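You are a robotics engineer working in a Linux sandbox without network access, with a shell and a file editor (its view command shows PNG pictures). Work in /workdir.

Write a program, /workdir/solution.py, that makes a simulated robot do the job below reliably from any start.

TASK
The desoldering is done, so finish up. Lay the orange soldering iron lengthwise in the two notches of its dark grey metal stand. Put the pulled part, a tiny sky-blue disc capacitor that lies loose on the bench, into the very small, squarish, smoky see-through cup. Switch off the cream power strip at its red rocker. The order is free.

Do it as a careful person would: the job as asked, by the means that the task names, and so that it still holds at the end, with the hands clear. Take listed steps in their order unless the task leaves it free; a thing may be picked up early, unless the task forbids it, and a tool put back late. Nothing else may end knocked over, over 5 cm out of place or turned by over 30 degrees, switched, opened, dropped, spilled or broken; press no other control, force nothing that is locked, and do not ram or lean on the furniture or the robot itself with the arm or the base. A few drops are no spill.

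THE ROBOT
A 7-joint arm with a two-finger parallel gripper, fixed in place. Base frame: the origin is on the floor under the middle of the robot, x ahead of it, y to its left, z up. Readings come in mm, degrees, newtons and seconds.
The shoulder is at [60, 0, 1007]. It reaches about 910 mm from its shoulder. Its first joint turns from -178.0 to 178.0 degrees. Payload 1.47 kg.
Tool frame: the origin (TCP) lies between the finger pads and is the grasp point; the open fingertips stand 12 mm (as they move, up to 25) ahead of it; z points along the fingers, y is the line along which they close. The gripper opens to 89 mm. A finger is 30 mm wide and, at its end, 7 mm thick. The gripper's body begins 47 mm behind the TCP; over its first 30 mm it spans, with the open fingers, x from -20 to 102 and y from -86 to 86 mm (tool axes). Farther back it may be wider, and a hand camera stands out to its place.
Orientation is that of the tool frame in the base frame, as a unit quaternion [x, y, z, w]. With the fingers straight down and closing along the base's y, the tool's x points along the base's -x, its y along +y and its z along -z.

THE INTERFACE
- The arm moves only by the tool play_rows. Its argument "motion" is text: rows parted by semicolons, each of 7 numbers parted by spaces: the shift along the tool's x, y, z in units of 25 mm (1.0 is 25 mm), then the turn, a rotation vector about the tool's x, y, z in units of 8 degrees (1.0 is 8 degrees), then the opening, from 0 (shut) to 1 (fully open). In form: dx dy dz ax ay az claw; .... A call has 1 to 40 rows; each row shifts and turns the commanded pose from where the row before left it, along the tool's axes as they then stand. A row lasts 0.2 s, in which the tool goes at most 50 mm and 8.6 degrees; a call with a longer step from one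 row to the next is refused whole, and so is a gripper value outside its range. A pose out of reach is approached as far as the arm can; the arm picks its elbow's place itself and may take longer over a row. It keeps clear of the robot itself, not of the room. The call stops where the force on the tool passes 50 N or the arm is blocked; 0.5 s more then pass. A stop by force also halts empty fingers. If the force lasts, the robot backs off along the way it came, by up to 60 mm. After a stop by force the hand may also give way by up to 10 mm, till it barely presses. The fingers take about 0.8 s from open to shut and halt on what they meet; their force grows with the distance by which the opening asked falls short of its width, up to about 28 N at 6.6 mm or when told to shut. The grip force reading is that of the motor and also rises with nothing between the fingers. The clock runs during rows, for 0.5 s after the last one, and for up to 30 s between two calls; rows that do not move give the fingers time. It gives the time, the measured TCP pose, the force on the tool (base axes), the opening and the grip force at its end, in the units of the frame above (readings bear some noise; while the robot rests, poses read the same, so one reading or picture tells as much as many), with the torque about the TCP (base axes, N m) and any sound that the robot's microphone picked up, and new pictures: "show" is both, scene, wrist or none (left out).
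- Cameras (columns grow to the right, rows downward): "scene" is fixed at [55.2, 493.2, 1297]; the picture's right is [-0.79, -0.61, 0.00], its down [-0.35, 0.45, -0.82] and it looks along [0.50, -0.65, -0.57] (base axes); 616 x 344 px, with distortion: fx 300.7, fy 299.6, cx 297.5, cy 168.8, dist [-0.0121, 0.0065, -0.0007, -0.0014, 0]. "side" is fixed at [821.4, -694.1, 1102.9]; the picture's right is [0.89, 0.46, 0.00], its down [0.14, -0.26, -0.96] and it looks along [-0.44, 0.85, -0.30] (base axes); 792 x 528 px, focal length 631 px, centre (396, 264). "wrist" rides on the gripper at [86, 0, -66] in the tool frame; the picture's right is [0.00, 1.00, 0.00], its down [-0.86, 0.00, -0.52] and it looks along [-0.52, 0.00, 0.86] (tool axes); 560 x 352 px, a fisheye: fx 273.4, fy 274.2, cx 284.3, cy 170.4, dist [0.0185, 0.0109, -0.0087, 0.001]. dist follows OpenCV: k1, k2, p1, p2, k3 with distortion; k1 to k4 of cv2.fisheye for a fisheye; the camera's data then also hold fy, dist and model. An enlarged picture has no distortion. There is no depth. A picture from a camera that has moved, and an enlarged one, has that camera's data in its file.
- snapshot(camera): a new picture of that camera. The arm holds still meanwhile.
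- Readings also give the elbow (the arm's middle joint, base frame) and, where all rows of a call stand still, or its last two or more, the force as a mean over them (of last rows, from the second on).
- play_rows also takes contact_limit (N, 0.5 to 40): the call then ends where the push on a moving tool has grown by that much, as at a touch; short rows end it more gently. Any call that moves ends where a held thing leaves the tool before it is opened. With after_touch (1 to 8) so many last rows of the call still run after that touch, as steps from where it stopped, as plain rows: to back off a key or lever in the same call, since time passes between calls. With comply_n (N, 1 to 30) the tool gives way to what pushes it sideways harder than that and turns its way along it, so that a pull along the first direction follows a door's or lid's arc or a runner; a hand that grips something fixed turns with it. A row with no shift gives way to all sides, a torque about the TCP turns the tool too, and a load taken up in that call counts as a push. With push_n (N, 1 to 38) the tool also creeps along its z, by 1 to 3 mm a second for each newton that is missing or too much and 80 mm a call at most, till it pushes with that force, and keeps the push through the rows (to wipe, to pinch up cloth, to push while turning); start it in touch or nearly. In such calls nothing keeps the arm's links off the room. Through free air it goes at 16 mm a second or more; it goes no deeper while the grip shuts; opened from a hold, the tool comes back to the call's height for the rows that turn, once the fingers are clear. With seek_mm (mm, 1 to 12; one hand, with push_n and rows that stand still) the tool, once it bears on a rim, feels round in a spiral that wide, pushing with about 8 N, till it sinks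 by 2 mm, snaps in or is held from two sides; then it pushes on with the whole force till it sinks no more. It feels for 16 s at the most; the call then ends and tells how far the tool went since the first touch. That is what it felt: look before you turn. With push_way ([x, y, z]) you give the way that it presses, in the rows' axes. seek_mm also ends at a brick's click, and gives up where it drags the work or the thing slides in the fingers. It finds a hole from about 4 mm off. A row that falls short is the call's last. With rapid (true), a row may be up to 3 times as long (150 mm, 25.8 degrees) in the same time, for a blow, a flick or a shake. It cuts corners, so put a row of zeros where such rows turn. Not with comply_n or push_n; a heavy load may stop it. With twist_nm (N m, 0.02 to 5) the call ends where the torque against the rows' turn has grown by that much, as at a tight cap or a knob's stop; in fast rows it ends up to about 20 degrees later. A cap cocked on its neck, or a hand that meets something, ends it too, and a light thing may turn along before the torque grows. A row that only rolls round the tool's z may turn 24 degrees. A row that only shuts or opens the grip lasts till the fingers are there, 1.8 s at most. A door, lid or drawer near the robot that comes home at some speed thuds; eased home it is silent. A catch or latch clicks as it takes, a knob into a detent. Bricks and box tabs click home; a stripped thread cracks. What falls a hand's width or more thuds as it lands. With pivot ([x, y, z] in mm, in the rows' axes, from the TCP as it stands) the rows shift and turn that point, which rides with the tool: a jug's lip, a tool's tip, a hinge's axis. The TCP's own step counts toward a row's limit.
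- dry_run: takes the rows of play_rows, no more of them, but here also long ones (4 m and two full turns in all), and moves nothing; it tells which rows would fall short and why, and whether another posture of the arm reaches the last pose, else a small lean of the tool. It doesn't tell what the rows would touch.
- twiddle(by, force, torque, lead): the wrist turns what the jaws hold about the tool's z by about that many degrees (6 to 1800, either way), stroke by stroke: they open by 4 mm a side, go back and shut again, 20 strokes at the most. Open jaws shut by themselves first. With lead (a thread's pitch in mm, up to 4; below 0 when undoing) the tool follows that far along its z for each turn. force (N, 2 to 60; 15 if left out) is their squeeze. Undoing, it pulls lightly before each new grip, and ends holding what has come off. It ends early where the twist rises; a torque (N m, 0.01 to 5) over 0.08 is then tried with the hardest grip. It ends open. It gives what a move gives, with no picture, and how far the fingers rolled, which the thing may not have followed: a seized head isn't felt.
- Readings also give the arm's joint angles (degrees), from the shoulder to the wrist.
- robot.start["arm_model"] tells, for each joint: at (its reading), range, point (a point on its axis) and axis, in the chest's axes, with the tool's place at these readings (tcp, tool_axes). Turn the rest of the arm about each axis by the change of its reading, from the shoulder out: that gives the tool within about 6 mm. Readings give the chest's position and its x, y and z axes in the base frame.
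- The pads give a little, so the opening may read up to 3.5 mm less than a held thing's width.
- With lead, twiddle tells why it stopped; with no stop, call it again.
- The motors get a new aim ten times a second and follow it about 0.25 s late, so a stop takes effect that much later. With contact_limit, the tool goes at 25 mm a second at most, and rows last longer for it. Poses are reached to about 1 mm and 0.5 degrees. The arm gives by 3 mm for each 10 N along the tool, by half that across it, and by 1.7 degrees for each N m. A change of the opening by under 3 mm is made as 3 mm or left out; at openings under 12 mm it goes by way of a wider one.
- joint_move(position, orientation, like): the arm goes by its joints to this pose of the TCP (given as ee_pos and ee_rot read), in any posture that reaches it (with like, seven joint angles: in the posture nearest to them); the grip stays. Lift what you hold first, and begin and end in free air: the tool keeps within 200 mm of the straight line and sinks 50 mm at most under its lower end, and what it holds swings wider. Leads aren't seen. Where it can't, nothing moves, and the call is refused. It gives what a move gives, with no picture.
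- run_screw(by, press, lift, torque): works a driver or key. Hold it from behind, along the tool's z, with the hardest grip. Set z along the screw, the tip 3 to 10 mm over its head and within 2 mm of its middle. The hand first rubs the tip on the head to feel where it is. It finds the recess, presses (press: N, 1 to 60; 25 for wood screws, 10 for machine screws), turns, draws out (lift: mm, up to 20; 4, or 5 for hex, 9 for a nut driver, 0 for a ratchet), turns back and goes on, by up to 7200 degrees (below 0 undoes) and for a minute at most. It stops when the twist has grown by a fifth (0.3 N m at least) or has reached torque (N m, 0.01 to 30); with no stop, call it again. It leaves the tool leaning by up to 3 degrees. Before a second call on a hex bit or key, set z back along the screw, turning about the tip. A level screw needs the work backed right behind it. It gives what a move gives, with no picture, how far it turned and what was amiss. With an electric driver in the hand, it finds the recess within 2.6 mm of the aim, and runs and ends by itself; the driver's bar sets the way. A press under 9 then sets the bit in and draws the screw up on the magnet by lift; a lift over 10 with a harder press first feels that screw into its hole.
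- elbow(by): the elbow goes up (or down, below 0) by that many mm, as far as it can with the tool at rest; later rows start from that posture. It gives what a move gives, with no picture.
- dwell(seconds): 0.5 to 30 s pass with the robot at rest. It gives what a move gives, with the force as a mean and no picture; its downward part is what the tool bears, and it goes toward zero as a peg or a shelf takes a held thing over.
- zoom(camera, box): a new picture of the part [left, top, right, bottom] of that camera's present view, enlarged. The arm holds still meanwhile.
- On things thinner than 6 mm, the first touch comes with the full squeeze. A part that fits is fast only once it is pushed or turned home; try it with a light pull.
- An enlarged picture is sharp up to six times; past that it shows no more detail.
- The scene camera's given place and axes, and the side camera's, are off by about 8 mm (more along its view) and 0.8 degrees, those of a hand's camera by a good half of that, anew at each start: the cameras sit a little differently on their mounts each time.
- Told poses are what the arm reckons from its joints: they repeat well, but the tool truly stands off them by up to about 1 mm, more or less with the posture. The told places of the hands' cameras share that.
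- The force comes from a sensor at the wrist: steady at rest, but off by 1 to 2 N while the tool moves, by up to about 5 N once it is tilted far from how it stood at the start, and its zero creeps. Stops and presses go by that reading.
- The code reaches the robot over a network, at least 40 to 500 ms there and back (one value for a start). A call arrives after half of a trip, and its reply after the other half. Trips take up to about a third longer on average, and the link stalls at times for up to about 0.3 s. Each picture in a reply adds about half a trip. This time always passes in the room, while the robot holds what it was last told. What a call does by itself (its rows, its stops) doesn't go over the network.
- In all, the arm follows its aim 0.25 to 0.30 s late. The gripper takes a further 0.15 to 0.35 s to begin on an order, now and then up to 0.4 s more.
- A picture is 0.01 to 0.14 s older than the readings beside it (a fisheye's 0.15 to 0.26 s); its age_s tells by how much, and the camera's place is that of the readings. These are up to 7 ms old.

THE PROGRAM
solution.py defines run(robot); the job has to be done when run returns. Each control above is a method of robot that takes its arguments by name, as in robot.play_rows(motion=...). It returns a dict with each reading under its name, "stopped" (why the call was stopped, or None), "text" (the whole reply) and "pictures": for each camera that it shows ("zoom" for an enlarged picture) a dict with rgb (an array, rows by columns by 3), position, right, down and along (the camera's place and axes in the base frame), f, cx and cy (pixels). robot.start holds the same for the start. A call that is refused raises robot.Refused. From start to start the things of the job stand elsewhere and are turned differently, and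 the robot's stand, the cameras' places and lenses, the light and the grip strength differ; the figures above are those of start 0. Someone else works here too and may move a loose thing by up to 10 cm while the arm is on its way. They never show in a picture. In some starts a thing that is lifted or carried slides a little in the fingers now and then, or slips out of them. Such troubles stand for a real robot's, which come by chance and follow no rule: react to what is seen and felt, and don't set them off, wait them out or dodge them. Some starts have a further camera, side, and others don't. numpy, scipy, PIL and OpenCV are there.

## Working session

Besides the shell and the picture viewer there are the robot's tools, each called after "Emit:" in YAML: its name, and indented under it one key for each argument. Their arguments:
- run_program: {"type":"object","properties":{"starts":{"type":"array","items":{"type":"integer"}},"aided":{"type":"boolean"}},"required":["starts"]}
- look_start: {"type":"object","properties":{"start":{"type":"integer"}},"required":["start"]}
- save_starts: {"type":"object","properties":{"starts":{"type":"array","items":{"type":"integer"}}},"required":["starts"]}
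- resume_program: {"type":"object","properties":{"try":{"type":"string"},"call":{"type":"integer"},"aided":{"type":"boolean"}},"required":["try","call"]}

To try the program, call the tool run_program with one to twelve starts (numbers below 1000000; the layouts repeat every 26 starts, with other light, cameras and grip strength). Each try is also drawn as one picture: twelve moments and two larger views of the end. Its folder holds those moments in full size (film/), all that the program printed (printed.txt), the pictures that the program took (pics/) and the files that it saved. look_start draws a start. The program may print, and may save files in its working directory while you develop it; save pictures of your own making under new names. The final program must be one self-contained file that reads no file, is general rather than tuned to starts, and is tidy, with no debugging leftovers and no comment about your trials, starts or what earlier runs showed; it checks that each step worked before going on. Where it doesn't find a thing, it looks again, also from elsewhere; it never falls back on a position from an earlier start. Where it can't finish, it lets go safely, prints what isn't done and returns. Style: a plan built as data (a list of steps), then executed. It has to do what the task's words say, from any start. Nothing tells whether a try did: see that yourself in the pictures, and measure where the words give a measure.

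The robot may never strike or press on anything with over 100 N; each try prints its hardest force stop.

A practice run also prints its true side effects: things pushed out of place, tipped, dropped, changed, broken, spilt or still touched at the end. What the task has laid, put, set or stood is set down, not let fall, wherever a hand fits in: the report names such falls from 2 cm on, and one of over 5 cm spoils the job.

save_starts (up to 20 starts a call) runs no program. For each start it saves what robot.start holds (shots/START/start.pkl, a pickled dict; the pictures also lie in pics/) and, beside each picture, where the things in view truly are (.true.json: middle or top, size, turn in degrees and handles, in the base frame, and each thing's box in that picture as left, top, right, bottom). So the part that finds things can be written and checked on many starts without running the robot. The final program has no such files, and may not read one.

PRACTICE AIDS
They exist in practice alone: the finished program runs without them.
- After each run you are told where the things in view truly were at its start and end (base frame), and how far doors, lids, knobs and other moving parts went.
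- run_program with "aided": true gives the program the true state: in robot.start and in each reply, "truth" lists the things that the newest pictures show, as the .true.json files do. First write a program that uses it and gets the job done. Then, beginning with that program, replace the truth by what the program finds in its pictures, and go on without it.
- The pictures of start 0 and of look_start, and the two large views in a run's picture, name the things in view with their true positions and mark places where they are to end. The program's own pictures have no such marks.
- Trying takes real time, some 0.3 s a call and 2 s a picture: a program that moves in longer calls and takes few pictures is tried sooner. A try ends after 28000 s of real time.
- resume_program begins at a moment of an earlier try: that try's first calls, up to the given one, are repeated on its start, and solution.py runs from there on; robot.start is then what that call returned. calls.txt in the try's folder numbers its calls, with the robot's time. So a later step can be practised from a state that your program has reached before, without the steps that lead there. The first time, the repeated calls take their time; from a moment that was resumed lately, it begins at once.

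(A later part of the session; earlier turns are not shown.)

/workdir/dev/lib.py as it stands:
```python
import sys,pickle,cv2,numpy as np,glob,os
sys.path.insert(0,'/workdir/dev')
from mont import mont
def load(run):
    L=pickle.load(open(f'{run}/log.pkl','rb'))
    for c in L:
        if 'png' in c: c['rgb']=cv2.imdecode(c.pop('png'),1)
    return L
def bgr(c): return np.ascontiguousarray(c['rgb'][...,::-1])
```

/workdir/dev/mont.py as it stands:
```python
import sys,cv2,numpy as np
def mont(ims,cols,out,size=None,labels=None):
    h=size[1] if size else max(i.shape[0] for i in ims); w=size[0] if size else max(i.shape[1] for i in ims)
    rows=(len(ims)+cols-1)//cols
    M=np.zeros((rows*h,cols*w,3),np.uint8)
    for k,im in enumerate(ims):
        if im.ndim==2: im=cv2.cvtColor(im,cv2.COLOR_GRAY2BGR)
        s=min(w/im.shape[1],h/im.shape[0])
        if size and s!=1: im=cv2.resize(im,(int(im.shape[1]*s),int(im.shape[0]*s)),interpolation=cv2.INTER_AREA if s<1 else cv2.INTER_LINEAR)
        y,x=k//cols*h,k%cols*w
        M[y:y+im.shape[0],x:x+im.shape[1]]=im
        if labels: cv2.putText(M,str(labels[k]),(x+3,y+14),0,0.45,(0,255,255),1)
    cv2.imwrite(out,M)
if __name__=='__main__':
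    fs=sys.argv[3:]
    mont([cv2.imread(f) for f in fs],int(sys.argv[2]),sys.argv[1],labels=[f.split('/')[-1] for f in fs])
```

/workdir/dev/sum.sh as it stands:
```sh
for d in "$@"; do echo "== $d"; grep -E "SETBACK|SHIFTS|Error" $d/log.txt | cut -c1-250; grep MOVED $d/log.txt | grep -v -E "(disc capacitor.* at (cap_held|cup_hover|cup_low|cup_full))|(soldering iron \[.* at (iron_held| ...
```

Emit:
run_program:
  starts: [17,18,19,20,21,22,23,24,25,26,29,31]
  aided: true

```text
start 17: the program ran to its end; ended at 144 s after 97 calls; force stops 0; side effects: none; picture: runs/010_start17/film.png
truly, at the start (base frame, mm): orange soldering iron middle [585.0, 303.0, 736.0], turned 79.0 degrees; iron rest top [470.0, 257.0, 752.0], turned 170.0 degrees; sky blue disc capacitor middle [668.0, -4.0, 722.0], turned -92.0 degrees; small clear cup middle [583.0, -68.0, 730.0], turned -88.0 degrees; red strip switch middle [783.0, 160.0, 751.0], turned to 12.0 degrees (shut -12.0, open 12.0); soldering iron rest middle [468.0, 245.0, 753.0], turned 170.0 degrees
truly, at the end (base frame, mm): orange soldering iron middle [470.0, 258.0, 768.0], turned 80.0 degrees; iron rest top [470.0, 257.0, 752.0], turned 170.0 degrees; sky blue disc capacitor middle [580.0, -66.0, 726.0], turned -87.0 degrees; small clear cup middle [583.0, -68.0, 730.0], turned -88.0 degrees; red strip switch middle [782.0, 160.0, 751.0], turned to -12.0 degrees (shut -12.0, open 12.0); black iron plug middle [790.0, 202.0, 743.0], turned -92.0 degrees; soldering iron cord middle [795.0, 279.0, 739.0]; long brown button board middle [883.0, 280.0, 726.0], turned -97.0 degrees; red speaker wire middle [885.0, 287.0, 723.0]; black remote control middle [685.0, 216.0, 729.0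], turned -10.0 degrees; black cable offcut middle [910.0, 319.0, 728.0]; bent shield plate middle [920.0, 301.0, 732.0], turned -93.0 degrees; cut-off white plug middle [718.0, 335.0, 727.0], turned -120.0 degrees; purple wire offcut middle [982.0, 284.0, 723.0]; smoked display window middle [987.0, 269.0, 724.0], turned -89.0 degrees; red wire offcut middle [1003.0, 268.0, 723.0]
truly, parts that move: red strip switch turns from -12 (shut) to 12 (open) degrees: 12 at the start, -12 to 12 on the way, -12 at the end; solder sucker plunger slides from 0 (shut) to 36 (open) mm: -0 at the start, -0 to -0 on the way, -0 at the end; multimeter dial turns from 0 (shut) to 180 (open) degrees: 0 at the start, 0 to 0 on the way, 0 at the end

start 18: the program ran to its end; ended at 125 s after 80 calls; force stops 0; side effects: none; picture: runs/010_start18/film.png
truly, at the start (base frame, mm): orange soldering iron middle [580.0, 289.0, 736.0], turned 85.0 degrees; iron rest top [446.0, 415.0, 752.0], turned -39.0 degrees; sky blue disc capacitor middle [642.0, -9.0, 722.0], turned -96.0 degrees; small clear cup middle [505.0, -89.0, 730.0], turned -71.0 degrees; red strip switch middle [768.0, 147.0, 751.0], turned to 12.0 degrees (shut -12.0, open 12.0); soldering iron rest middle [453.0, 425.0, 753.0], turned -39.0 degrees
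truly, at the end (base frame, mm): orange soldering iron middle [446.0, 414.0, 768.0], turned -129.0 degrees; iron rest top [446.0, 415.0, 752.0], turned -38.0 degrees; sky blue disc capacitor middle [500.0, -88.0, 728.0], turned -87.0 degrees; small clear cup middle [505.0, -89.0, 730.0], turned -71.0 degrees; red strip switch middle [767.0, 147.0, 751.0], turned to -12.0 degrees (shut -12.0, open 12.0); black iron plug middle [778.0, 188.0, 743.0], turned -96.0 degrees; soldering iron cord middle [672.0, 256.0, 744.0]; black remote control middle [674.0, 210.0, 729.0], turned -14.0 degrees; long brown button board middle [877.0, 293.0, 726.0], turned -92.0 degrees; red speaker wire middle [879.0, 302.0, 723.0]; cut-off white plug middle [716.0, 326.0, 727.0], turned -124.0 degrees; bent shield plate middle [913.0, 299.0, 735.0], turned -110.0 degrees; black cable offcut middle [912.0, 325.0, 728.0]; purple wire offcut middle [984.0, 268.0, 723.0]; smoked display window middle [987.0, 253.0, 724.0], turned -98.0 degrees; red wire offcut middle [1003.0, 249.0, 723.0]
truly, parts that move: red strip switch turns from -12 (shut) to 12 (open) degrees: 12 at the start, -12 to 12 on the way, -12 at the end; solder sucker plunger slides from 0 (shut) to 36 (open) mm: -0 at the start, -0 to -0 on the way, -0 at the end; multimeter dial turns from 0 (shut) to 180 (open) degrees: 0 at the start, 0 to 0 on the way, 0 at the end

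start 19: the program ran to its end; ended at 120 s after 80 calls; force stops 0; side effects: none; picture: runs/010_start19/film.png
truly, at the start (base frame, mm): orange soldering iron middle [454.0, 194.0, 736.0], turned -111.0 degrees; iron rest top [373.0, 443.0, 752.0], turned 118.0 degrees; sky blue disc capacitor middle [557.0, -44.0, 722.0], turned -91.0 degrees; small clear cup middle [315.0, -163.0, 730.0], turned -13.0 degrees; red strip switch middle [669.0, 122.0, 751.0], turned to 12.0 degrees (shut -12.0, open 12.0); black remote control middle [570.0, 177.0, 729.0], turned -9.0 degrees; small flux brush middle [541.0, -178.0, 724.0], turned -89.0 degrees; flux tin lid middle [594.0, -179.0, 739.0], turned -91.0 degrees; black iron plug middle [675.0, 164.0, 743.0], turned -91.0 degrees; soldering iron cord middle [674.0, 45.0, 726.0]; tin of flux paste middle [594.0, -179.0, 730.0], turned -91.0 degrees
truly, at the end (base frame, mm): orange soldering iron middle [375.0, 443.0, 768.0], turned 28.0 degrees; iron rest top [374.0, 443.0, 752.0], turned 118.0 degrees; sky blue disc capacitor middle [313.0, -161.0, 726.0], turned -99.0 degrees; small clear cup middle [315.0, -163.0, 730.0], turned -13.0 degrees; red strip switch middle [668.0, 123.0, 751.0], turned to -12.0 degrees (shut -12.0, open 12.0); black iron plug middle [675.0, 164.0, 743.0], turned -91.0 degrees; soldering iron cord middle [659.0, 288.0, 739.0]; long brown button board middle [767.0, 237.0, 726.0], turned -88.0 degrees; red speaker wire middle [768.0, 245.0, 723.0]; black remote control middle [570.0, 177.0, 729.0], turned -9.0 degrees; black cable offcut middle [793.0, 282.0, 728.0]; bent shield plate middle [803.0, 266.0, 731.0], turned -91.0 degrees; cut-off white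 plug middle [601.0, 297.0, 727.0], turned -119.0 degrees; purple wire offcut middle [865.0, 250.0, 723.0]; smoked display window middle [871.0, 235.0, 724.0], turned -87.0 degrees; red wire offcut middle [887.0, 235.0, 723.0]
truly, parts that move: red strip switch turns from -12 (shut) to 12 (open) degrees: 12 at the start, -12 to 12 on the way, -12 at the end; solder sucker plunger slides from 0 (shut) to 36 (open) mm: -0 at the start, -0 to -0 on the way, -0 at the end

start 20: the program ran to its end; ended at 111 s after 80 calls; force stops 0; side effects: none; picture: runs/010_start20/film.png
truly, at the start (base frame, mm): orange soldering iron middle [582.0, 469.0, 736.0], turned -87.0 degrees; iron rest top [407.0, 542.0, 752.0], turned -20.0 degrees; sky blue disc capacitor middle [663.0, 107.0, 722.0], turned -87.0 degrees; small clear cup middle [514.0, -80.0, 730.0], turned 17.0 degrees; red strip switch middle [761.0, 281.0, 751.0], turned to 12.0 degrees (shut -12.0, open 12.0); soldering iron rest middle [411.0, 554.0, 753.0], turned -20.0 degrees; black remote control middle [658.0, 328.0, 729.0], turned -5.0 degrees; cut-off white plug middle [679.0, 449.0, 727.0], turned -115.0 degrees
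truly, at the end (base frame, mm): orange soldering iron middle [408.0, 542.0, 768.0], turned -109.0 degrees; iron rest top [408.0, 542.0, 752.0], turned -20.0 degrees; sky blue disc capacitor middle [514.0, -80.0, 726.0], turned -82.0 degrees; small clear cup middle [514.0, -80.0, 730.0], turned 17.0 degrees; red strip switch middle [760.0, 281.0, 751.0], turned to -12.0 degrees (shut -12.0, open 12.0); black iron plug middle [764.0, 324.0, 743.0], turned -87.0 degrees; soldering iron cord middle [675.0, 300.0, 738.0]; long brown button board middle [849.0, 403.0, 726.0], turned -84.0 degrees; red speaker wire middle [849.0, 411.0, 723.0]; black remote control middle [646.0, 331.0, 729.0], turned -15.0 degrees; black cable offcut middle [872.0, 451.0, 728.0]; bent shield plate middle [883.0, 435.0, 731.0], turned -86.0 degrees; cut-off white plug middle [679.0, 449.0, 727.0], turned -115.0 degrees; purple wire offcut middle [946.0, 425.0, 723.0]; smoked display window middle [953.0, 410.0, 724.0], turned -83.0 degrees; red wire offcut middle [969.0, 411.0, 723.0]
truly, parts that move: red strip switch turns from -12 (shut) to 12 (open) degrees: 12 at the start, -12 to 12 on the way, -12 at the end; solder sucker release button slides from 0 (shut) to 3 (open) mm: -0 at the start, -0 to -0 on the way, -0 at the end; solder sucker plunger slides from 0 (shut) to 36 (open) mm: -0 at the start, -0 to -0 on the way, -0 at the end; multimeter dial turns from 0 (shut) to 180 (open) degrees: 0 at the start, 0 to 0 on the way, 0 at the end

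start 21: the program ran to its end; ended at 135 s after 79 calls; force stops 0; side effects: none; picture: runs/010_start21/film.png
truly, at the start (base frame, mm): orange soldering iron middle [32.0, 598.0, 738.0], turned -130.0 degrees; iron rest top [144.0, 399.0, 752.0], turned 30.0 degrees; sky blue disc capacitor middle [498.0, 405.0, 722.0], turned -40.0 degrees; small clear cup middle [510.0, 207.0, 730.0], turned -141.0 degrees; red strip switch middle [440.0, 597.0, 751.0], turned to 12.0 degrees (shut -12.0, open 12.0); soldering iron rest middle [138.0, 410.0, 753.0], turned 30.0 degrees
truly, at the end (base frame, mm): orange soldering iron middle [144.0, 400.0, 768.0], turned -60.0 degrees; iron rest top [144.0, 399.0, 752.0], turned 30.0 degrees; sky blue disc capacitor middle [508.0, 208.0, 726.0], turned -50.0 degrees; small clear cup middle [510.0, 207.0, 730.0], turned -141.0 degrees; red strip switch middle [439.0, 596.0, 751.0], turned to -12.0 degrees (shut -12.0, open 12.0); black iron plug middle [411.0, 628.0, 743.0], turned -40.0 degrees; long brown button board middle [403.0, 747.0, 726.0], turned -29.0 degrees; red speaker wire middle [395.0, 752.0, 723.0]; black remote control middle [335.0, 554.0, 729.0], turned 42.0 degrees; cut-off white plug middle [262.0, 653.0, 727.0], turned -68.0 degrees; bent shield plate middle [390.0, 787.0, 728.0], turned -59.0 degrees; black cable offcut middle [374.0, 802.0, 725.0]; soldering iron cord middle [233.0, 556.0, 736.0]; purple wire offcut middle [464.0, 829.0, 723.0]; smoked display window middle [479.0, 824.0, 724.0], turned -36.0 degrees; red wire offcut middle [489.0, 836.0, 723.0]
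truly, parts that move: red strip switch turns from -12 (shut) to 12 (open) degrees: 12 at the start, -12 to 12 on the way, -12 at the end; multimeter dial turns from 0 (shut) to 180 (open) degrees: 0 at the start, 0 to 0 on the way, 0 at the end

start 22: the program ran to its end; ended at 156 s after 109 calls; force stops 0; side effects: none; picture: runs/010_start22/film.png
truly, at the start (base frame, mm): orange soldering iron middle [481.0, 415.0, 738.0], turned -174.0 degrees; iron rest top [504.0, 211.0, 752.0], turned -19.0 degrees; sky blue disc capacitor middle [665.0, 9.0, 722.0], turned -90.0 degrees; small clear cup middle [405.0, 17.0, 730.0], turned -69.0 degrees; red strip switch middle [774.0, 178.0, 751.0], turned to 12.0 degrees (shut -12.0, open 12.0); small flux brush middle [651.0, -125.0, 724.0], turned -88.0 degrees
truly, at the end (base frame, mm): orange soldering iron middle [502.0, 206.0, 768.0], turned -109.0 degrees; iron rest top [503.0, 211.0, 752.0], turned -19.0 degrees; sky blue disc capacitor middle [406.0, 18.0, 728.0], turned -83.0 degrees; small clear cup middle [405.0, 17.0, 730.0], turned -69.0 degrees; red strip switch middle [773.0, 178.0, 751.0], turned to -12.0 degrees (shut -12.0, open 12.0); black iron plug middle [779.0, 220.0, 743.0], turned -90.0 degrees; long brown button board middle [870.0, 294.0, 726.0], turned -87.0 degrees; red speaker wire middle [870.0, 302.0, 723.0]; black remote control middle [674.0, 231.0, 729.0], turned -8.0 degrees; black cable offcut middle [895.0, 340.0, 728.0]; bent shield plate middle [905.0, 323.0, 731.0], turned -90.0 degrees; cut-off white plug middle [703.0, 350.0, 727.0], turned -118.0 degrees; soldering iron cord middle [629.0, 207.0, 737.0]; purple wire offcut middle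 [968.0, 309.0, 723.0]; smoked display window middle [974.0, 294.0, 724.0], turned -86.0 degrees; red wire offcut middle [989.0, 294.0, 723.0]
truly, parts that move: red strip switch turns from -12 (shut) to 12 (open) degrees: 12 at the start, -12 to 12 on the way, -12 at the end

start 23: the program ran to its end; ended at 148 s after 80 calls; force stops 0; side effects: none; picture: runs/010_start23/film.png
truly, at the start (base frame, mm): orange soldering iron middle [623.0, 289.0, 736.0], turned -96.0 degrees; iron rest top [468.0, 249.0, 752.0], turned 45.0 degrees; sky blue disc capacitor middle [647.0, -82.0, 722.0], turned -96.0 degrees; small clear cup middle [403.0, -49.0, 730.0], turned -159.0 degrees; red strip switch middle [771.0, 76.0, 751.0], turned to 12.0 degrees (shut -12.0, open 12.0); soldering iron rest middle [460.0, 258.0, 753.0], turned 45.0 degrees
truly, at the end (base frame, mm): orange soldering iron middle [469.0, 249.0, 768.0], turned -45.0 degrees; iron rest top [469.0, 249.0, 752.0], turned 45.0 degrees; sky blue disc capacitor middle [406.0, -47.0, 726.0], turned -102.0 degrees; small clear cup middle [403.0, -49.0, 730.0], turned -159.0 degrees; red strip switch middle [770.0, 76.0, 751.0], turned to -12.0 degrees (shut -12.0, open 12.0); black iron plug middle [781.0, 117.0, 743.0], turned -96.0 degrees; soldering iron cord middle [827.0, 106.0, 739.0]; long brown button board middle [878.0, 182.0, 726.0], turned -93.0 degrees; red speaker wire middle [879.0, 190.0, 723.0]; black remote control middle [676.0, 137.0, 729.0], turned -14.0 degrees; black cable offcut middle [907.0, 226.0, 728.0]; bent shield plate middle [916.0, 208.0, 731.0], turned -95.0 degrees; cut-off white plug middle [716.0, 254.0, 727.0], turned -124.0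 degrees; purple wire offcut middle [976.0, 188.0, 723.0]; smoked display window middle [981.0, 172.0, 724.0], turned -92.0 degrees; red wire offcut middle [997.0, 171.0, 723.0]
truly, parts that move: red strip switch turns from -12 (shut) to 12 (open) degrees: 12 at the start, -12 to 12 on the way, -12 at the end

start 24: the program ran to its end; ended at 121 s after 79 calls; force stops 0; side effects: none; picture: runs/010_start24/film.png
truly, at the start (base frame, mm): orange soldering iron middle [501.0, 504.0, 737.0], turned 89.0 degrees; iron rest top [353.0, 91.0, 752.0], turned 164.0 degrees; sky blue disc capacitor middle [543.0, -98.0, 722.0], turned -97.0 degrees; small clear cup middle [315.0, -87.0, 730.0], turned -81.0 degrees; red strip switch middle [671.0, 57.0, 751.0], turned to 12.0 degrees (shut -12.0, open 12.0); soldering iron rest middle [350.0, 79.0, 753.0], turned 164.0 degrees; black remote control middle [577.0, 121.0, 729.0], turned -15.0 degrees; black iron plug middle [681.0, 98.0, 743.0], turned -97.0 degrees; cut-off white plug middle [619.0, 237.0, 727.0], turned -125.0 degrees; soldering iron cord middle [681.0, 317.0, 733.0]
truly, at the end (base frame, mm): orange soldering iron middle [353.0, 91.0, 768.0], turned 74.0 degrees; iron rest top [352.0, 91.0, 752.0], turned 164.0 degrees; sky blue disc capacitor middle [316.0, -85.0, 726.0], turned -96.0 degrees; small clear cup middle [315.0, -87.0, 730.0], turned -81.0 degrees; red strip switch middle [670.0, 57.0, 751.0], turned to -12.0 degrees (shut -12.0, open 12.0); black iron plug middle [681.0, 98.0, 743.0], turned -97.0 degrees; long brown button board middle [779.0, 161.0, 726.0], turned -94.0 degrees; red speaker wire middle [780.0, 169.0, 723.0]; soldering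 iron cord middle [653.0, 236.0, 732.0]; black remote control middle [577.0, 121.0, 729.0], turned -15.0 degrees; black cable offcut middle [809.0, 204.0, 728.0]; bent shield plate middle [818.0, 187.0, 731.0], turned -96.0 degrees; cut-off white plug middle [619.0, 237.0, 727.0], turned -125.0 degrees; purple wire offcut middle [878.0, 166.0, 723.0]; smoked display window middle [882.0, 150.0, 724.0], turned -93.0 degrees; red wire offcut middle [898.0, 148.0, 723.0]
truly, parts that move: red strip switch turns from -12 (shut) to 12 (open) degrees: 12 at the start, -12 to 12 on the way, -12 at the end; solder sucker release button slides from 0 (shut) to 3 (open) mm: -0 at the start, -0 to -0 on the way, -0 at the end

start 25: the program ran to its end; ended at 152 s after 94 calls; force stops 0; side effects: none; picture: runs/010_start25/film.png
truly, at the start (base frame, mm): orange soldering iron middle [518.0, 398.0, 736.0], turned -89.0 degrees; iron rest top [432.0, 357.0, 752.0], turned 4.0 degrees; sky blue disc capacitor middle [658.0, -31.0, 722.0], turned -89.0 degrees; small clear cup middle [725.0, -35.0, 730.0], turned 152.0 degrees; red strip switch middle [765.0, 139.0, 751.0], turned to 12.0 degrees (shut -12.0, open 12.0); soldering iron rest middle [431.0, 369.0, 753.0], turned 4.0 degrees; black remote control middle [664.0, 191.0, 729.0], turned -7.0 degrees
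truly, at the end (base frame, mm): orange soldering iron middle [432.0, 358.0, 768.0], turned -86.0 degrees; iron rest top [432.0, 357.0, 752.0], turned 4.0 degrees; sky blue disc capacitor middle [727.0, -35.0, 726.0], turned -102.0 degrees; small clear cup middle [725.0, -35.0, 730.0], turned 152.0 degrees; red strip switch middle [764.0, 139.0, 751.0], turned to -12.0 degrees (shut -12.0, open 12.0); black iron plug middle [770.0, 181.0, 743.0], turned -89.0 degrees; soldering iron cord middle [760.0, 162.0, 740.0]; long brown button board middle [859.0, 257.0, 726.0], turned -86.0 degrees; red speaker wire middle [859.0, 265.0, 723.0]; black remote control middle [664.0, 191.0, 729.0], turned -7.0 degrees; black cable offcut middle [884.0, 303.0, 728.0]; bent shield plate middle [894.0, 287.0, 731.0], turned -89.0 degrees; cut-off white plug middle [691.0, 311.0, 727.0], turned -117.0 degrees; purple wire offcut middle [957.0, 273.0, 723.0]; smoked display window middle [963.0, 258.0, 724.0], turned -85.0 degrees; red wire offcut middle [979.0, 259.0, 723.0]
truly, parts that move: red strip switch turns from -12 (shut) to 12 (open) degrees: 12 at the start, -12 to 12 on the way, -12 at the end

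start 26: the program ran to its end; ended at 110 s after 80 calls; force stops 0; side effects: none; picture: runs/010_start26/film.png
truly, at the start (base frame, mm): orange soldering iron middle [625.0, 304.0, 736.0], turned -96.0 degrees; iron rest top [398.0, 84.0, 752.0], turned 6.0 degrees; sky blue disc capacitor middle [647.0, -67.0, 722.0], turned -96.0 degrees; small clear cup middle [485.0, -269.0, 730.0], turned -52.0 degrees; red strip switch middle [772.0, 90.0, 751.0], turned to 12.0 degrees (shut -12.0, open 12.0); steel parts dish middle [432.0, -501.0, 741.0], turned -96.0 degrees; blackened glass fuse middle [441.0, -512.0, 737.0], turned -66.0 degrees
truly, at the end (base frame, mm): orange soldering iron middle [399.0, 83.0, 768.0], turned -84.0 degrees; iron rest top [399.0, 84.0, 752.0], turned 6.0 degrees; sky blue disc capacitor middle [491.0, -266.0, 728.0], turned -94.0 degrees; small clear cup middle [485.0, -269.0, 730.0], turned -52.0 degrees; red strip switch middle [771.0, 90.0, 751.0], turned to -12.0 degrees (shut -12.0, open 12.0); black iron plug middle [782.0, 132.0, 743.0], turned -96.0 degrees; long brown button board middle [879.0, 196.0, 726.0], turned -93.0 degrees; red speaker wire middle [880.0, 205.0, 723.0]; black remote control middle [678.0, 153.0, 729.0], turned -14.0 degrees; black cable offcut middle [909.0, 240.0, 728.0]; bent shield plate middle [917.0, 223.0, 731.0], turned -95.0 degrees; cut-off white plug middle [718.0, 269.0, 727.0], turned -124.0 degrees; soldering iron cord middle [724.0, 8.0, 734.0]; purple wire offcut middle [978.0, 202.0, 723.0]; smoked display window middle [982.0, 186.0, 724.0], turned -92.0 degrees; red wire offcut middle [998.0, 185.0, 723.0]
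truly, parts that move: red strip switch turns from -12 (shut) to 12 (open) degrees: 12 at the start, -12 to 12 on the way, -12 at the end; solder sucker release button slides from 0 (shut) to 3 (open) mm: -0 at the start, -0 to -0 on the way, -0 at the end; solder sucker plunger slides from 0 (shut) to 36 (open) mm: -0 at the start, -0 to -0 on the way, -0 at the end; multimeter dial turns from 0 (shut) to 180 (open) degrees: 0 at the start, 0 to 0 on the way, 0 at the end

start 29: the program ran to its end; ended at 160 s after 116 calls; force stops 0; side effects: none; picture: runs/010_start29/film.png
truly, at the start (base frame, mm): orange soldering iron middle [487.0, 385.0, 736.0], turned -84.0 degrees; iron rest top [337.0, 317.0, 752.0], turned 168.0 degrees; sky blue disc capacitor middle [588.0, 27.0, 722.0], turned -83.0 degrees; small clear cup middle [506.0, -45.0, 730.0], turned 51.0 degrees; red strip switch middle [677.0, 207.0, 751.0], turned to 12.0 degrees (shut -12.0, open 12.0); steel parts dish middle [471.0, -443.0, 741.0], turned -83.0 degrees; blackened glass fuse middle [482.0, -452.0, 737.0], turned -53.0 degrees; blue solder sucker middle [626.0, -258.0, 730.0], turned -83.0 degrees; solder sucker release button middle [632.0, -316.0, 743.0], slid to -0.0 (shut 0.0, open 3.0); small flux brush middle [590.0, -108.0, 724.0], turned -81.0 degrees; flux tin lid middle [643.0, -101.0, 739.0], turned -83.0 degrees; solder sucker plunger middle [638.0, -366.0, 730.0], slid to -0.0 (shut 0.0, open 36.0); tin of flux paste middle [643.0, -101.0, 730.0], turned -83.0 degrees; block battery middle [695.0, -206.0, 744.0], turned -73.0 degrees
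truly, at the end (base frame, mm): orange soldering iron middle [478.0, 382.0, 737.0], turned -73.0 degrees; iron rest top [337.0, 317.0, 752.0], turned 168.0 degrees; sky blue disc capacitor middle [509.0, -46.0, 726.0], turned -80.0 degrees; small clear cup middle [506.0, -45.0, 730.0], turned 51.0 degrees; red strip switch middle [677.0, 207.0, 751.0], turned to 11.8 degrees (shut -12.0, open 12.0); black iron plug middle [677.0, 250.0, 743.0], turned -83.0 degrees; soldering iron cord middle [747.0, 230.0, 734.0]; long brown button board middle [759.0, 334.0, 726.0], turned -81.0 degrees; red speaker wire middle [758.0, 342.0, 723.0]; black remote control middle [571.0, 248.0, 729.0], turned -1.0 degrees; black cable offcut middle [778.0, 382.0, 728.0]; bent shield plate middle [790.0, 367.0, 731.0], turned -83.0 degrees; cut-off white plug middle [586.0, 370.0, 727.0], turned -111.0 degrees; purple wire offcut middle [854.0, 360.0, 723.0]; smoked display window middle [862.0, 346.0, 724.0], turned -79.0 degrees; red wire offcut middle [877.0, 348.0, 723.0]
truly, parts that move: red strip switch turns from -12 (shut) to 12 (open) degrees: 12 at the start, 10.9 to 12 on the way, 11.8 at the end; solder sucker release button slides from 0 (shut) to 3 (open) mm: -0 at the start, -0 to -0 on the way, -0 at the end; solder sucker plunger slides from 0 (shut) to 36 (open) mm: -0 at the start, -0 to -0 on the way, -0 at the end

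start 31: the program ran to its end; ended at 113 s after 79 calls; force stops 0; side effects: none; picture: runs/010_start31/film.png
truly, at the start (base frame, mm): orange soldering iron middle [585.0, 323.0, 736.0], turned -88.0 degrees; iron rest top [474.0, 397.0, 752.0], turned 152.0 degrees; sky blue disc capacitor middle [651.0, -54.0, 722.0], turned -93.0 degrees; small clear cup middle [450.0, -212.0, 730.0], turned -110.0 degrees; red strip switch middle [768.0, 109.0, 751.0], turned to 12.0 degrees (shut -12.0, open 12.0); soldering iron rest middle [469.0, 386.0, 753.0], turned 152.0 degrees; black remote control middle [671.0, 167.0, 729.0], turned -11.0 degrees; cut-off white plug middle [705.0, 285.0, 727.0], turned -121.0 degrees; black iron plug middle [776.0, 151.0, 743.0], turned -93.0 degrees
truly, at the end (base frame, mm): orange soldering iron middle [466.0, 378.0, 770.0], turned 59.0 degrees; iron rest top [475.0, 397.0, 752.0], turned 152.0 degrees; sky blue disc capacitor middle [452.0, -207.0, 728.0], turned -70.0 degrees; small clear cup middle [450.0, -212.0, 730.0], turned -110.0 degrees; red strip switch middle [767.0, 109.0, 751.0], turned to -12.0 degrees (shut -12.0, open 12.0); black iron plug middle [776.0, 151.0, 743.0], turned -93.0 degrees; soldering iron cord middle [791.0, 294.0, 749.0]; black remote control middle [671.0, 167.0, 729.0], turned -11.0 degrees; long brown button board middle [870.0, 268.0, 726.0], turned -87.0 degrees; red speaker wire middle [871.0, 276.0, 723.0]; cut-off white plug middle [705.0, 285.0, 727.0], turned -121.0 degrees; bent shield plate middle [897.0, 280.0, 735.0], turned -111.0 degrees; black cable offcut middle [900.0, 303.0, 728.0]; smoked display window middle [979.0, 233.0, 724.0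], turned -107.0 degrees; purple wire offcut middle [978.0, 248.0, 723.0]; red wire offcut middle [993.0, 226.0, 723.0]
truly, parts that move: red strip switch turns from -12 (shut) to 12 (open) degrees: 12 at the start, -12 to 12 on the way, -12 at the end; solder sucker plunger slides from 0 (shut) to 36 (open) mm: -0 at the start, -0 to -0 on the way, -0 at the end; multimeter dial turns from 0 (shut) to 180 (open) degrees: 0 at the start, 0 to 0 on the way, 0 at the end
```

```bash
cd /workdir; sh dev/sum.sh runs/010* ; echo; cat runs/010_start29/log.txt | cut -c1-260
```

```text
== runs/010_start17
SETBACK stopped in row 4: the held thing left the tool; the commanded pose is now the measured one
SHIFTS [('long brown button board', 8, 8), ('red speaker wire', 7, 0)] cap [-3.0, 2.0, -4.0] iron [0.0, 1.0, 16.0] 0.0 1 sw -12.0
   MOVED orange soldering iron [585.0, 303.0, 843.0] [541.0, 248.0, 736.0] 79.0 82.0 at stand [436.2 234.9 971.8]
== runs/010_start18
SHIFTS [('long brown button board', 41, 1), ('red speaker wire', 41, 0), ('black cable offcut', 30, 0), ('bent shield plate', 21, 14), ('smoked display window', 14, 6), ('purple wire offcut', 13, 0)] cap [-5.0, 1.0, -2.0] iron [0.0, -1.0, 16.0] -1.0 
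   MOVED red speaker wire [877.0, 261.0, 723.0] [877.0, 296.0, 723.0] None None at stand_beside [511.8 335.5 889.2]
   MOVED long brown button board [876.0, 253.0, 726.0] [876.0, 287.0, 726.0] -93.0 -91.0 at stand_beside [511.8 335.5 889.2]
   MOVED long brown button board [876.0, 287.0, 726.0] [877.0, 293.0, 726.0] -91.0 -92.0 at overview [798.4 208.6 984.7]
   MOVED red speaker wire [877.0, 296.0, 723.0] [879.0, 302.0, 723.0] None None at overview [798.4 208.6 984.7]
   MOVED bent shield plate [914.0, 278.0, 731.0] [913.0, 299.0, 735.0] -96.0 -110.0 at overview [798.4 208.6 984.7]
   MOVED black cable offcut [906.0, 296.0, 728.0] [912.0, 325.0, 728.0] None None at overview [798.4 208.6 984.7]
   MOVED purple wire offcut [975.0, 258.0, 723.0] [984.0, 268.0, 723.0] None None at overview [798.4 208.6 984.7]
   MOVED smoked display window [979.0, 241.0, 724.0] [987.0, 253.0, 724.0] -92.0 -98.0 at overview [798.4 208.6 984.7]
== runs/010_start19
SHIFTS [] cap [-2.0, 2.0, -4.0] iron [1.0, 0.0, 16.0] 0.0 4 sw -12.0
== runs/010_start20
SHIFTS [('black remote control', 12, 10)] cap [0.0, 0.0, -4.0] iron [0.0, 0.0, 16.0] 1.0 7 sw -12.0
   MOVED black remote control [658.0, 328.0, 729.0] [647.0, 331.0, 729.0] -5.0 -14.0 at stand_hover [400.9 522.5 858.6]
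== runs/010_start21
SHIFTS [('long brown button board', 10, 8), ('red speaker wire', 12, 0), ('black cable offcut', 22, 0), ('bent shield plate', 24, 19)] cap [-2.0, 1.0, -4.0] iron [0.0, 1.0, 16.0] 0.0 3 sw -12.0
   MOVED long brown button board [413.0, 745.0, 726.0] [403.0, 747.0, 726.0] -37.0 -29.0 at seated [153.9 382.9 784.7]
   MOVED red speaker wire [407.0, 750.0, 723.0] [395.0, 752.0, 723.0] None None at overview [399.9 659.1 984.7]
   MOVED bent shield plate [413.0, 791.0, 731.0] [390.0, 787.0, 728.0] -40.0 -59.0 at overview [399.9 659.1 984.7]
   MOVED black cable offcut [394.0, 794.0, 728.0] [374.0, 802.0, 725.0] None None at overview [399.9 659.1 984.7]
== runs/010_start22
SETBACK stopped in row 5: the held thing left the tool; the commanded pose is now the measured one
SETBACK stopped in row 6: the held thing left the tool; the commanded pose is now the measured one
SHIFTS [] cap [1.0, 1.0, -2.0] iron [-1.0, -5.0, 16.0] 0.0 1 sw -12.0
   MOVED orange soldering iron [482.0, 415.0, 738.0] [477.0, 420.0, 738.0] -174.0 -165.0 at stand [467.8 193.9 971.4]
   MOVED orange soldering iron [477.0, 420.0, 738.0] [467.0, 434.0, 738.0] -165.0 -146.0 at stand [467.6 193.3 972.2]
== runs/010_start23
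SHIFTS [] cap [3.0, 2.0, -4.0] iron [0.0, 0.0, 16.0] 0.0 1 sw -12.0
== runs/010_start24
SHIFTS [] cap [1.0, 2.0, -4.0] iron [1.0, 0.0, 16.0] 0.0 3 sw -12.0
== runs/010_start25
SETBACK stopped in row 6: the held thing left the tool; the commanded pose is now the measured one
SHIFTS [] cap [2.0, 0.0, -4.0] iron [0.0, 1.0, 16.0] 0.0 3 sw -12.0
   MOVED orange soldering iron [518.0, 398.0, 736.0] [507.0, 400.0, 736.0] -89.0 -81.0 at stand [403.2 329.2 971.9]
== runs/010_start26
SHIFTS [] cap [6.0, 3.0, -2.0] iron [0.0, -1.0, 16.0] 0.0 4 sw -12.0
== runs/010_start29
SETBACK stopped in row 6: the held thing left the tool; the commanded pose is now the measured one
SETBACK stopped in row 5: the held thing left the tool; the commanded pose is now the measured one
SETBACK stopped in row 6: the held thing left the tool; the commanded pose is now the measured one
SETBACK stopped in row 5: the held thing left the tool; the commanded pose is now the measured one
SHIFTS [] cap [3.0, -1.0, -4.0] iron [141.0, 65.0, -15.0] -151.0 2 sw 11.8
   MOVED orange soldering iron [487.0, 385.0, 736.0] [480.0, 384.0, 736.0] -84.0 -79.0 at stand [298.3 304.3 971.8]
== runs/010_start31
SHIFTS [('long brown button board', 47, 3), ('red speaker wire', 47, 0), ('black cable offcut', 38, 0), ('bent shield plate', 33, 19), ('smoked display window', 18, 18), ('purple wire offcut', 20, 0)] cap [2.0, 5.0, -2.0] iron [-9.0, -19.0, 18.0] -3.
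   MOVED orange soldering iron [475.0, 398.0, 769.0] [466.0, 378.0, 770.0] 62.0 59.0 at done [445.4 369.2 971.9]
   MOVED long brown button board [870.0, 221.0, 726.0] [870.0, 268.0, 726.0] -90.0 -87.0 at overview [793.8 177.9 985.3]
   MOVED red speaker wire [870.0, 229.0, 723.0] [871.0, 276.0, 723.0] None None at overview [793.8 177.9 985.3]
   MOVED bent shield plate [906.0, 249.0, 731.0] [897.0, 280.0, 735.0] -92.0 -111.0 at overview [793.8 177.9 985.3]
   MOVED black cable offcut [897.0, 265.0, 728.0] [900.0, 303.0, 728.0] None None at overview [793.8 177.9 985.3]
   MOVED smoked display window [973.0, 216.0, 724.0] [979.0, 233.0, 724.0] -89.0 -107.0 at overview [793.8 177.9 985.3]
   MOVED purple wire offcut [968.0, 231.0, 723.0] [978.0, 248.0, 723.0] None None at overview [793.8 177.9 985.3]

look survey 3.7 [97.1, 428.7, 1110.3] F [-0.2, 0.3, 0.0] T [-0.05, -0.02, -0.02] w 88.9 J [82, -32, 2, 135, 2, 46, -1] [85, -33, 0, 135, 0, 46, 0] []
look survey 5.4 [307.1, 351.6, 1110.0] F [0.0, 0.5, -0.1] T [-0.06, -0.01, -0.01] w 88.9 J [54, -33, 1, 135, 1, 46, -1] [55, -33, 0, 135, 0, 46, 0] []
look survey 7.2 [464.4, 146.7, 1109.5] F [0.3, 0.1, -0.2] T [-0.01, 0.04, 0.01] w 88.9 J [20, -32, 0, 135, 0, 46, 0] [20, -33, 0, 135, 0, 46, 0] []
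look survey 9.1 [475.5, -111.3, 1109.6] F [0.2, -0.3, -0.4] T [0.03, 0.0, 0.02] w 88.9 J [-14, -33, 0, 136, 0, 46, 0] [-15, -33, 0, 136, 0, 46, 0] []
look switch_far 10.8 [639.7, 194.1, 984.6] F [0.0, -0.1, -0.7] T [0.02, -0.05, 0.02] w 88.9 J [18, 8, 0, 117, 0, 24, 0] [19, 8, 0, 117, 0, 24, 0] []
look switch 14.0 [672.9, 179.3, 859.6] F [-0.5, 0.0, 0.3] T [-0.02, -0.07, -0.02] w 88.9 J [-5, 34, 18, 94, 18, 45, -81] [10, 33, 0, 93, 32, 49, -89] []
look switch 19.3 [656.8, 226.5, 858.6] F [0.2, -0.3, -0.5] T [0.01, 0.01, 0.02] w 88.9 J [52, 37, -30, 95, -8, 43, 74] [27, 33, 0, 94, -31, 48, 88] []
look switch 21.7 [639.2, 215.1, 855.4] F [1.1, 0.2, -0.5] T [-0.03, 0.1, -0.03] w 88.9 J [50, 26, -30, 116, -20, 16, 56] [22, 24, 0, 114, -47, 23, 74] []
touch 27.7 [675.2, 206.9, 784.6] F [0.2, -0.1, 0.1] T [0.01, -0.02, 0.02] w 0.0 J [23, 37, -5, 104, -5, 20, 18] [19, 37, 0, 104, -12, 20, 23] ['stopped in row 12: the force on the tool changed by as much ']
press 28.8 [675.8, 206.9, 784.6] F [-1.1, -0.8, 5.0] T [0.0, 0.08, 0.03] w 0.0 J [23, 37, -5, 104, -5, 19, 18] [19, 37, 0, 104, -12, 20, 23] []
press 29.8 [676.2, 207.0, 784.4] F [-2.3, -1.2, 10.1] T [-0.04, 0.15, 0.02] w 0.0 J [23, 38, -5, 104, -5, 19, 18] [19, 37, 0, 104, -12, 19, 23] []
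press 30.8 [677.6, 207.6, 784.0] F [-3.8, -1.2, 14.9] T [-0.01, 0.2, 0.03] w 0.0 J [23, 38, -5, 104, -5, 19, 18] [19, 37, 0, 103, -12, 19, 23] []
press 31.9 [678.3, 207.7, 783.9] F [-4.6, -1.9, 18.6] T [-0.08, 0.24, 0.01] w 0.0 J [23, 38, -5, 103, -5, 19, 18] [19, 38, 0, 103, -12, 19, 23] []
press 32.9 [678.6, 207.8, 783.8] F [-5.9, -2.6, 23.5] T [-0.08, 0.27, 0.02] w 0.0 J [23, 38, -5, 103, -5, 19, 18] [19, 38, 0, 103, -12, 19, 23] []
press 33.9 [680.4, 208.2, 783.5] F [-6.3, -2.7, 27.4] T [-0.1, 0.34, 0.01] w 0.0 J [23, 38, -5, 103, -5, 18, 18] [19, 38, 0, 103, -12, 19, 23] []
press 34.9 [681.3, 208.9, 783.1] F [-7.1, -3.2, 31.5] T [-0.1, 0.33, 0.02] w 0.0 J [23, 38, -5, 103, -5, 18, 18] [19, 38, 0, 103, -13, 18, 23] []
press 36.0 [682.8, 209.0, 782.9] F [-8.2, -3.6, 36.2] T [-0.13, 0.41, 0.03] w 0.0 J [23, 39, -5, 103, -5, 18, 18] [19, 38, 0, 103, -13, 18, 23] []
look switch_off 39.3 [638.7, 214.7, 854.7] F [0.2, -0.2, -0.3] T [0.01, 0.01, 0.02] w 88.9 J [49, 26, -28, 116, -22, 16, 57] [22, 24, 0, 114, -47, 23, 75] []
look switch_off 43.7 [671.4, 179.8, 858.6] F [-0.4, 0.5, 0.0] T [-0.06, -0.05, -0.03] w 88.9 J [-15, 37, 30, 95, 8, 44, -75] [10, 33, 0, 94, 32, 48, -89] []
look cup 48.5 [473.7, -21.8, 929.6] F [0.5, -0.3, -0.5] T [0.02, 0.03, 0.01] w 88.9 J [1, -21, 0, 153, -40, 28, 70] [2, -21, 0, 153, -41, 29, 71] []
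look cap_far 50.6 [551.9, 44.2, 922.2] F [0.4, -0.3, -0.3] T [0.02, 0.03, 0.01] w 88.9 J [4, -4, 5, 138, -43, 26, 71] [9, -4, 0, 139, -44, 26, 72] []
cap hover 54.6 [588.4, 27.9, 800.2] F [0.0, 0.0, -0.2] T [0.01, 0.0, 0.01] w 29.0 J [4, 24, -1, 114, 1, 42, 85] [3, 24, 0, 114, 0, 42, 85] []
touch 59.0 [588.6, 28.1, 745.3] F [-0.3, 0.1, 0.3] T [-0.03, -0.02, 0.0] w 29.0 J [4, 31, -1, 114, 1, 35, 85] [3, 31, 0, 114, 0, 35, 86] ['stopped in row 10: the force on the tool changed by as much ']
shut 61.1 [588.8, 28.3, 746.4] F [0.0, 0.0, 0.0] T [-0.01, 0.01, 0.0] w 8.8 J [4, 31, -1, 114, 1, 35, 85] [3, 31, 0, 114, 0, 35, 86] ['mean force: [-0.08, 0.02, -0.03]']
lift 62.5 [588.3, 27.9, 805.7] F [-0.1, 0.1, -0.2] T [-0.02, 0.0, 0.0] w 8.8 J [4, 24, -1, 114, 1, 43, 85] [3, 24, 0, 114, 0, 42, 86] []
   MOVED sky blue disc capacitor [588.0, 27.0, 722.0] [589.0, 27.0, 782.0] -83.0 -83.0 at cap_held [588.3  27.9 805.7]
{'name': 'sky blue disc capacitor', 'centre': [589.0, 27.0, 782.0], 'size': [16.0, 9.0, 4.0], 'yaw': -83.0, 'tilt': 0, 'foot_top_z': [780.0, 784.0]} [ 1.05195738 -0.64405843 23.69532811]
carry 64.3 [504.7, -44.9, 818.9] F [-0.1, -0.1, -0.3] T [0.01, 0.0, 0.01] w 8.8 J [-2, 9, -4, 133, 1, 38, 76] [-6, 9, 0, 133, 0, 38, 77] []
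   MOVED sky blue disc capacitor [589.0, 27.0, 782.0] [505.0, -46.0, 795.0] -83.0 -84.0 at cup_hover [504.7 -44.9 818.9]
   MOVED sky blue disc capacitor [505.0, -46.0, 795.0] [506.0, -46.0, 743.0] -84.0 -84.0 at cup_low [505.9 -44.6 767.1]
{'name': 'sky blue disc capacitor', 'centre': [506.0, -46.0, 743.0], 'size': [16.0, 9.0, 4.0], 'yaw': -84.0, 'tilt': 0, 'foot_top_z': [741.0, 745.0]} [ 1.39777945  0.1368612  24.09994775]
look cup_full 71.5 [473.1, -21.6, 850.3] F [0.2, -0.1, -0.4] T [-0.01, 0.01, 0.02] w 88.5 J [-3, -8, 0, 153, -67, 18, 96] [-2, -8, 0, 154, -69, 18, 98] []
   MOVED sky blue disc capacitor [506.0, -46.0, 743.0] [509.0, -46.0, 726.0] -84.0 -80.0 at cup_full [473.1 -21.6 850.3]
{'name': 'sky blue disc capacitor', 'centre': [509.0, -46.0, 726.0], 'size': [16.0, 9.0, 4.0], 'yaw': -80.0, 'tilt': 180, 'foot_top_z': [724.0, 728.0]}
look stand 75.4 [299.4, 303.8, 971.8] F [0.4, 0.1, -0.2] T [-0.02, 0.04, -0.01] w 88.5 J [57, -32, 2, 154, -31, 37, 62] [59, -32, 0, 154, -33, 38, 63] []
look stand 78.6 [367.2, 310.9, 943.3] F [0.0, -0.1, -0.3] T [0.0, -0.01, 0.0] w 88.5 J [54, -8, -5, 132, -12, 52, 68] [49, -8, 0, 132, -11, 52, 67] []
look iron 80.9 [457.3, 358.4, 976.0] F [0.2, 0.3, -0.3] T [-0.04, 0.01, -0.01] w 88.5 J [46, -5, -4, 134, -1, 20, 1] [42, -5, 0, 134, 0, 20, 0] []
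grip 162.00000000000003 Pose(pos=array([489.09056927, 365.10956209, 753.        ]), heading=96.0, lean=array([0., 0., 0.])) Pose(pos=array([341.15823382, 336.56295201, 784.        ]), heading=258.0, lean=array([-0., -0.,  0.])) 162.00000000000003
hover 85.9 [489.4, 365.1, 860.0] F [0.1, 0.1, -0.2] T [-0.03, 0.01, 0.01] w 55.6 J [48, 24, -8, 103, 4, 53, 122] [40, 24, 0, 103, 0, 53, 125] []
down 89.5 [488.6, 365.7, 752.9] F [-0.1, 0.1, -0.1] T [-0.02, -0.02, 0.01] w 55.6 J [47, 35, -7, 106, 6, 39, 120] [41, 35, 0, 106, 0, 39, 125] []
shut 90.9 [488.5, 365.6, 752.6] F [0.1, 0.1, -0.1] T [-0.02, -0.01, 0.01] w 27.3 J [47, 35, -7, 106, 6, 39, 120] [41, 35, 0, 106, 0, 39, 125] ['mean force: [0.08, 0.11, -0.01]']
SETBACK stopped in row 6: the held thing left the tool; the commanded pose is now the measured one
 92.8 [489.0, 365.4, 828.3] F [-0.1, 0.2, -0.5] T [-0.05, -0.01, 0.0] w 0.0 J [48, 27, -8, 105, 5, 48, 121] [40, 27, 0, 105, 0, 48, 125] ['stopped in row 6: the held thing left the tool; the commande']
look stand 96.2 [298.3, 304.3, 971.8] F [0.5, -0.2, -0.5] T [0.03, 0.04, 0.03] w 88.9 J [57, -32, 2, 154, -32, 38, 63] [60, -32, 0, 154, -34, 38, 64] []
   MOVED orange soldering iron [487.0, 385.0, 736.0] [480.0, 384.0, 736.0] -84.0 -79.0 at stand [298.3 304.3 971.8]
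look stand 98.7 [368.5, 311.0, 943.2] F [0.2, 0.3, -0.4] T [-0.05, 0.0, -0.01] w 88.9 J [54, -8, -6, 131, -12, 52, 67] [49, -8, 0, 131, -11, 52, 66] []
look iron 101.0 [450.5, 357.3, 975.7] F [0.1, 0.3, -0.5] T [-0.04, -0.02, -0.02] w 88.9 J [48, -6, -6, 135, -1, 20, 1] [42, -6, 0, 135, 0, 20, 0] []
grip 157.00000000000003 Pose(pos=array([483.81617991, 364.36745633, 753.        ]), heading=101.0, lean=array([0., 0., 0.])) Pose(pos=array([341.15823382, 336.56295201, 784.        ]), heading=258.0, lean=array([-0., -0.,  0.])) 157.00000000000003
hover 105.9 [483.4, 364.2, 860.0] F [0.0, 0.1, -0.1] T [-0.01, -0.01, 0.01] w 54.9 J [47, 23, -7, 105, 4, 52, 117] [41, 23, 0, 105, 0, 52, 120] []
down 109.7 [483.2, 364.4, 752.5] F [0.1, 0.1, -0.2] T [-0.02, 0.01, 0.01] w 54.9 J [46, 34, -6, 107, 5, 39, 116] [41, 34, 0, 107, 0, 39, 119] []
shut 111.6 [483.3, 364.4, 752.8] F [0.1, -0.2, 0.0] T [0.02, 0.03, 0.0] w 27.3 J [46, 34, -6, 107, 5, 39, 116] [41, 34, 0, 107, 0, 39, 119] ['mean force: [0.09, 0.05, -0.07]']
SETBACK stopped in row 5: the held thing left the tool; the commanded pose is now the measured one
 113.1 [484.2, 364.6, 812.2] F [-0.3, 0.1, -0.6] T [-0.02, -0.04, -0.01] w 0.0 J [46, 28, -6, 106, 4, 46, 117] [41, 28, 0, 106, 0, 46, 119] ['stopped in row 5: the held thing left the tool; the commande']
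look stand 116.5 [298.9, 303.6, 971.6] F [0.1, -0.2, -0.6] T [0.03, -0.02, 0.02] w 88.9 J [56, -32, 3, 155, -31, 37, 62] [59, -32, 0, 155, -33, 38, 64] []
look stand 118.8 [368.4, 311.6, 943.9] F [0.6, 0.6, -0.4] T [-0.09, 0.06, 0.01] w 88.9 J [53, -8, -4, 131, -12, 52, 67] [49, -8, 0, 131, -11, 52, 67] []
look iron 121.1 [452.2, 357.1, 975.9] F [0.3, 0.2, -0.3] T [-0.02, 0.04, 0.0] w 88.9 J [45, -6, -3, 135, -1, 20, 1] [42, -6, 0, 135, 0, 20, 0] []
grip 156.0 Pose(pos=array([486.15823382, 364.43704799, 753.        ]), heading=102.0, lean=array([0., 0., 0.])) Pose(pos=array([341.15823382, 336.56295201, 784.        ]), heading=258.0, lean=array([-0., -0.,  0.])) 156.0
hover 126.1 [486.2, 364.9, 859.9] F [0.5, 0.5, -0.1] T [-0.08, 0.05, 0.0] w 54.9 J [48, 24, -9, 104, 5, 53, 115] [41, 24, 0, 104, 0, 53, 119] []
down 129.7 [485.8, 365.0, 751.9] F [-0.1, 0.3, -0.2] T [-0.06, -0.01, 0.01] w 54.9 J [48, 35, -8, 106, 7, 39, 114] [41, 35, 0, 107, 0, 39, 118] []
shut 131.9 [486.0, 365.1, 752.3] F [-0.1, 0.0, 0.0] T [-0.03, 0.0, 0.0] w 27.3 J [48, 35, -8, 106, 7, 39, 114] [41, 35, 0, 107, 0, 39, 118] ['mean force: [0.01, 0.1, -0.01]']
SETBACK stopped in row 6: the held thing left the tool; the commanded pose is now the measured one
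 133.7 [485.1, 364.2, 821.4] F [0.1, 0.3, -0.1] T [-0.06, 0.03, 0.0] w 0.0 J [48, 27, -9, 106, 6, 47, 115] [41, 27, 0, 106, 0, 47, 119] ['stopped in row 6: the held thing left the tool; the commande']
look stand 136.8 [298.1, 304.4, 972.0] F [-0.1, 0.4, 0.3] T [-0.06, 0.01, -0.02] w 88.9 J [58, -32, 2, 155, -33, 37, 63] [60, -32, 0, 155, -34, 37, 64] []
look stand 139.2 [369.0, 310.2, 942.5] F [0.3, -0.1, -0.3] T [0.01, 0.03, -0.01] w 88.9 J [55, -8, -6, 131, -12, 53, 67] [49, -8, 0, 131, -11, 53, 67] []
look iron 141.5 [447.4, 355.3, 976.5] F [0.3, 0.5, 0.0] T [-0.06, 0.04, -0.01] w 88.9 J [47, -7, -4, 136, -1, 20, 1] [43, -7, 0, 136, 0, 20, 0] []
grip 150.99999999999997 Pose(pos=array([482.84743409, 362.87390488, 753.        ]), heading=107.0, lean=array([0., 0., 0.])) Pose(pos=array([341.15823382, 336.56295201, 784.        ]), heading=258.0, lean=array([-0., -0.,  0.])) 150.99999999999997
hover 146.3 [483.4, 362.5, 860.3] F [0.0, 0.1, 0.1] T [-0.03, -0.01, 0.01] w 54.9 J [46, 23, -6, 105, 3, 52, 112] [41, 23, 0, 105, 0, 52, 114] []
down 149.9 [482.5, 362.8, 753.2] F [-0.1, 0.1, 0.0] T [-0.02, -0.02, 0.0] w 54.9 J [46, 34, -5, 107, 5, 39, 110] [41, 34, 0, 108, 0, 38, 114] []
shut 151.8 [482.5, 362.8, 753.4] F [-0.3, 0.2, 0.0] T [-0.04, -0.02, -0.01] w 27.3 J [46, 34, -5, 107, 5, 39, 110] [41, 34, 0, 108, 0, 38, 114] ['mean force: [-0.22, 0.16, 0.02]']
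SETBACK stopped in row 5: the held thing left the tool; the commanded pose is now the measured one
 153.5 [483.1, 363.3, 815.3] F [0.0, 0.0, -0.2] T [-0.02, 0.0, 0.0] w 0.0 J [46, 27, -6, 106, 4, 46, 111] [41, 27, 0, 107, 0, 46, 114] ['stopped in row 5: the held thing left the tool; the commande']
look overview 157.9 [472.1, 241.5, 1109.6] F [0.3, 0.4, -0.2] T [-0.05, 0.03, -0.02] w 0.0 J [31, -23, -1, 128, 0, 43, 0] [30, -23, 0, 128, 0, 44, 0] []
look overview 159.8 [691.9, 277.1, 984.2] F [0.0, 0.1, 0.1] T [-0.04, 0.02, -0.01] w 0.0 J [23, 23, 0, 97, -1, 30, 1] [24, 23, 0, 97, 0, 30, 0] []
SHIFTS [] cap [3.0, -1.0, -4.0] iron [141.0, 65.0, -15.0] -151.0 2 sw 11.8
```

```bash
cd /workdir/dev && cat > v1.py <<'E'
from lib import *
L=load('../runs/010_start29')
ims=[c for c in L if c['tag'] in ('iron','iron_hover','iron_shut','switch_hover','switch_off')]
mont([bgr(c) for c in ims[:12]],4,'m.png',(420,420),[c['tag'] for c in ims])
E
python3 v1.py; ls ../runs/010_start29/film; cat ../runs/010_start29/calls.txt | sed -n 60,72p | cut -c1-200
```

```text
00_0s.png
01_11s.png
02_30s.png
03_44s.png
04_56s.png
05_68s.png
06_86s.png
07_96s.png
08_112s.png
09_126s.png
10_150s.png
11_160s.png
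60 78.7 s zoom
61 80.9 s joint_move
62 81.0 s zoom
63 85.9 s play_rows
64 86.0 s zoom
65 87.0 s play_rows
66 89.5 s play_rows
67 90.9 s play_rows
68 91.0 s zoom
69 92.8 s play_rows
70 94.0 s play_rows
71 96.2 s joint_move
72 96.3 s zoom
```

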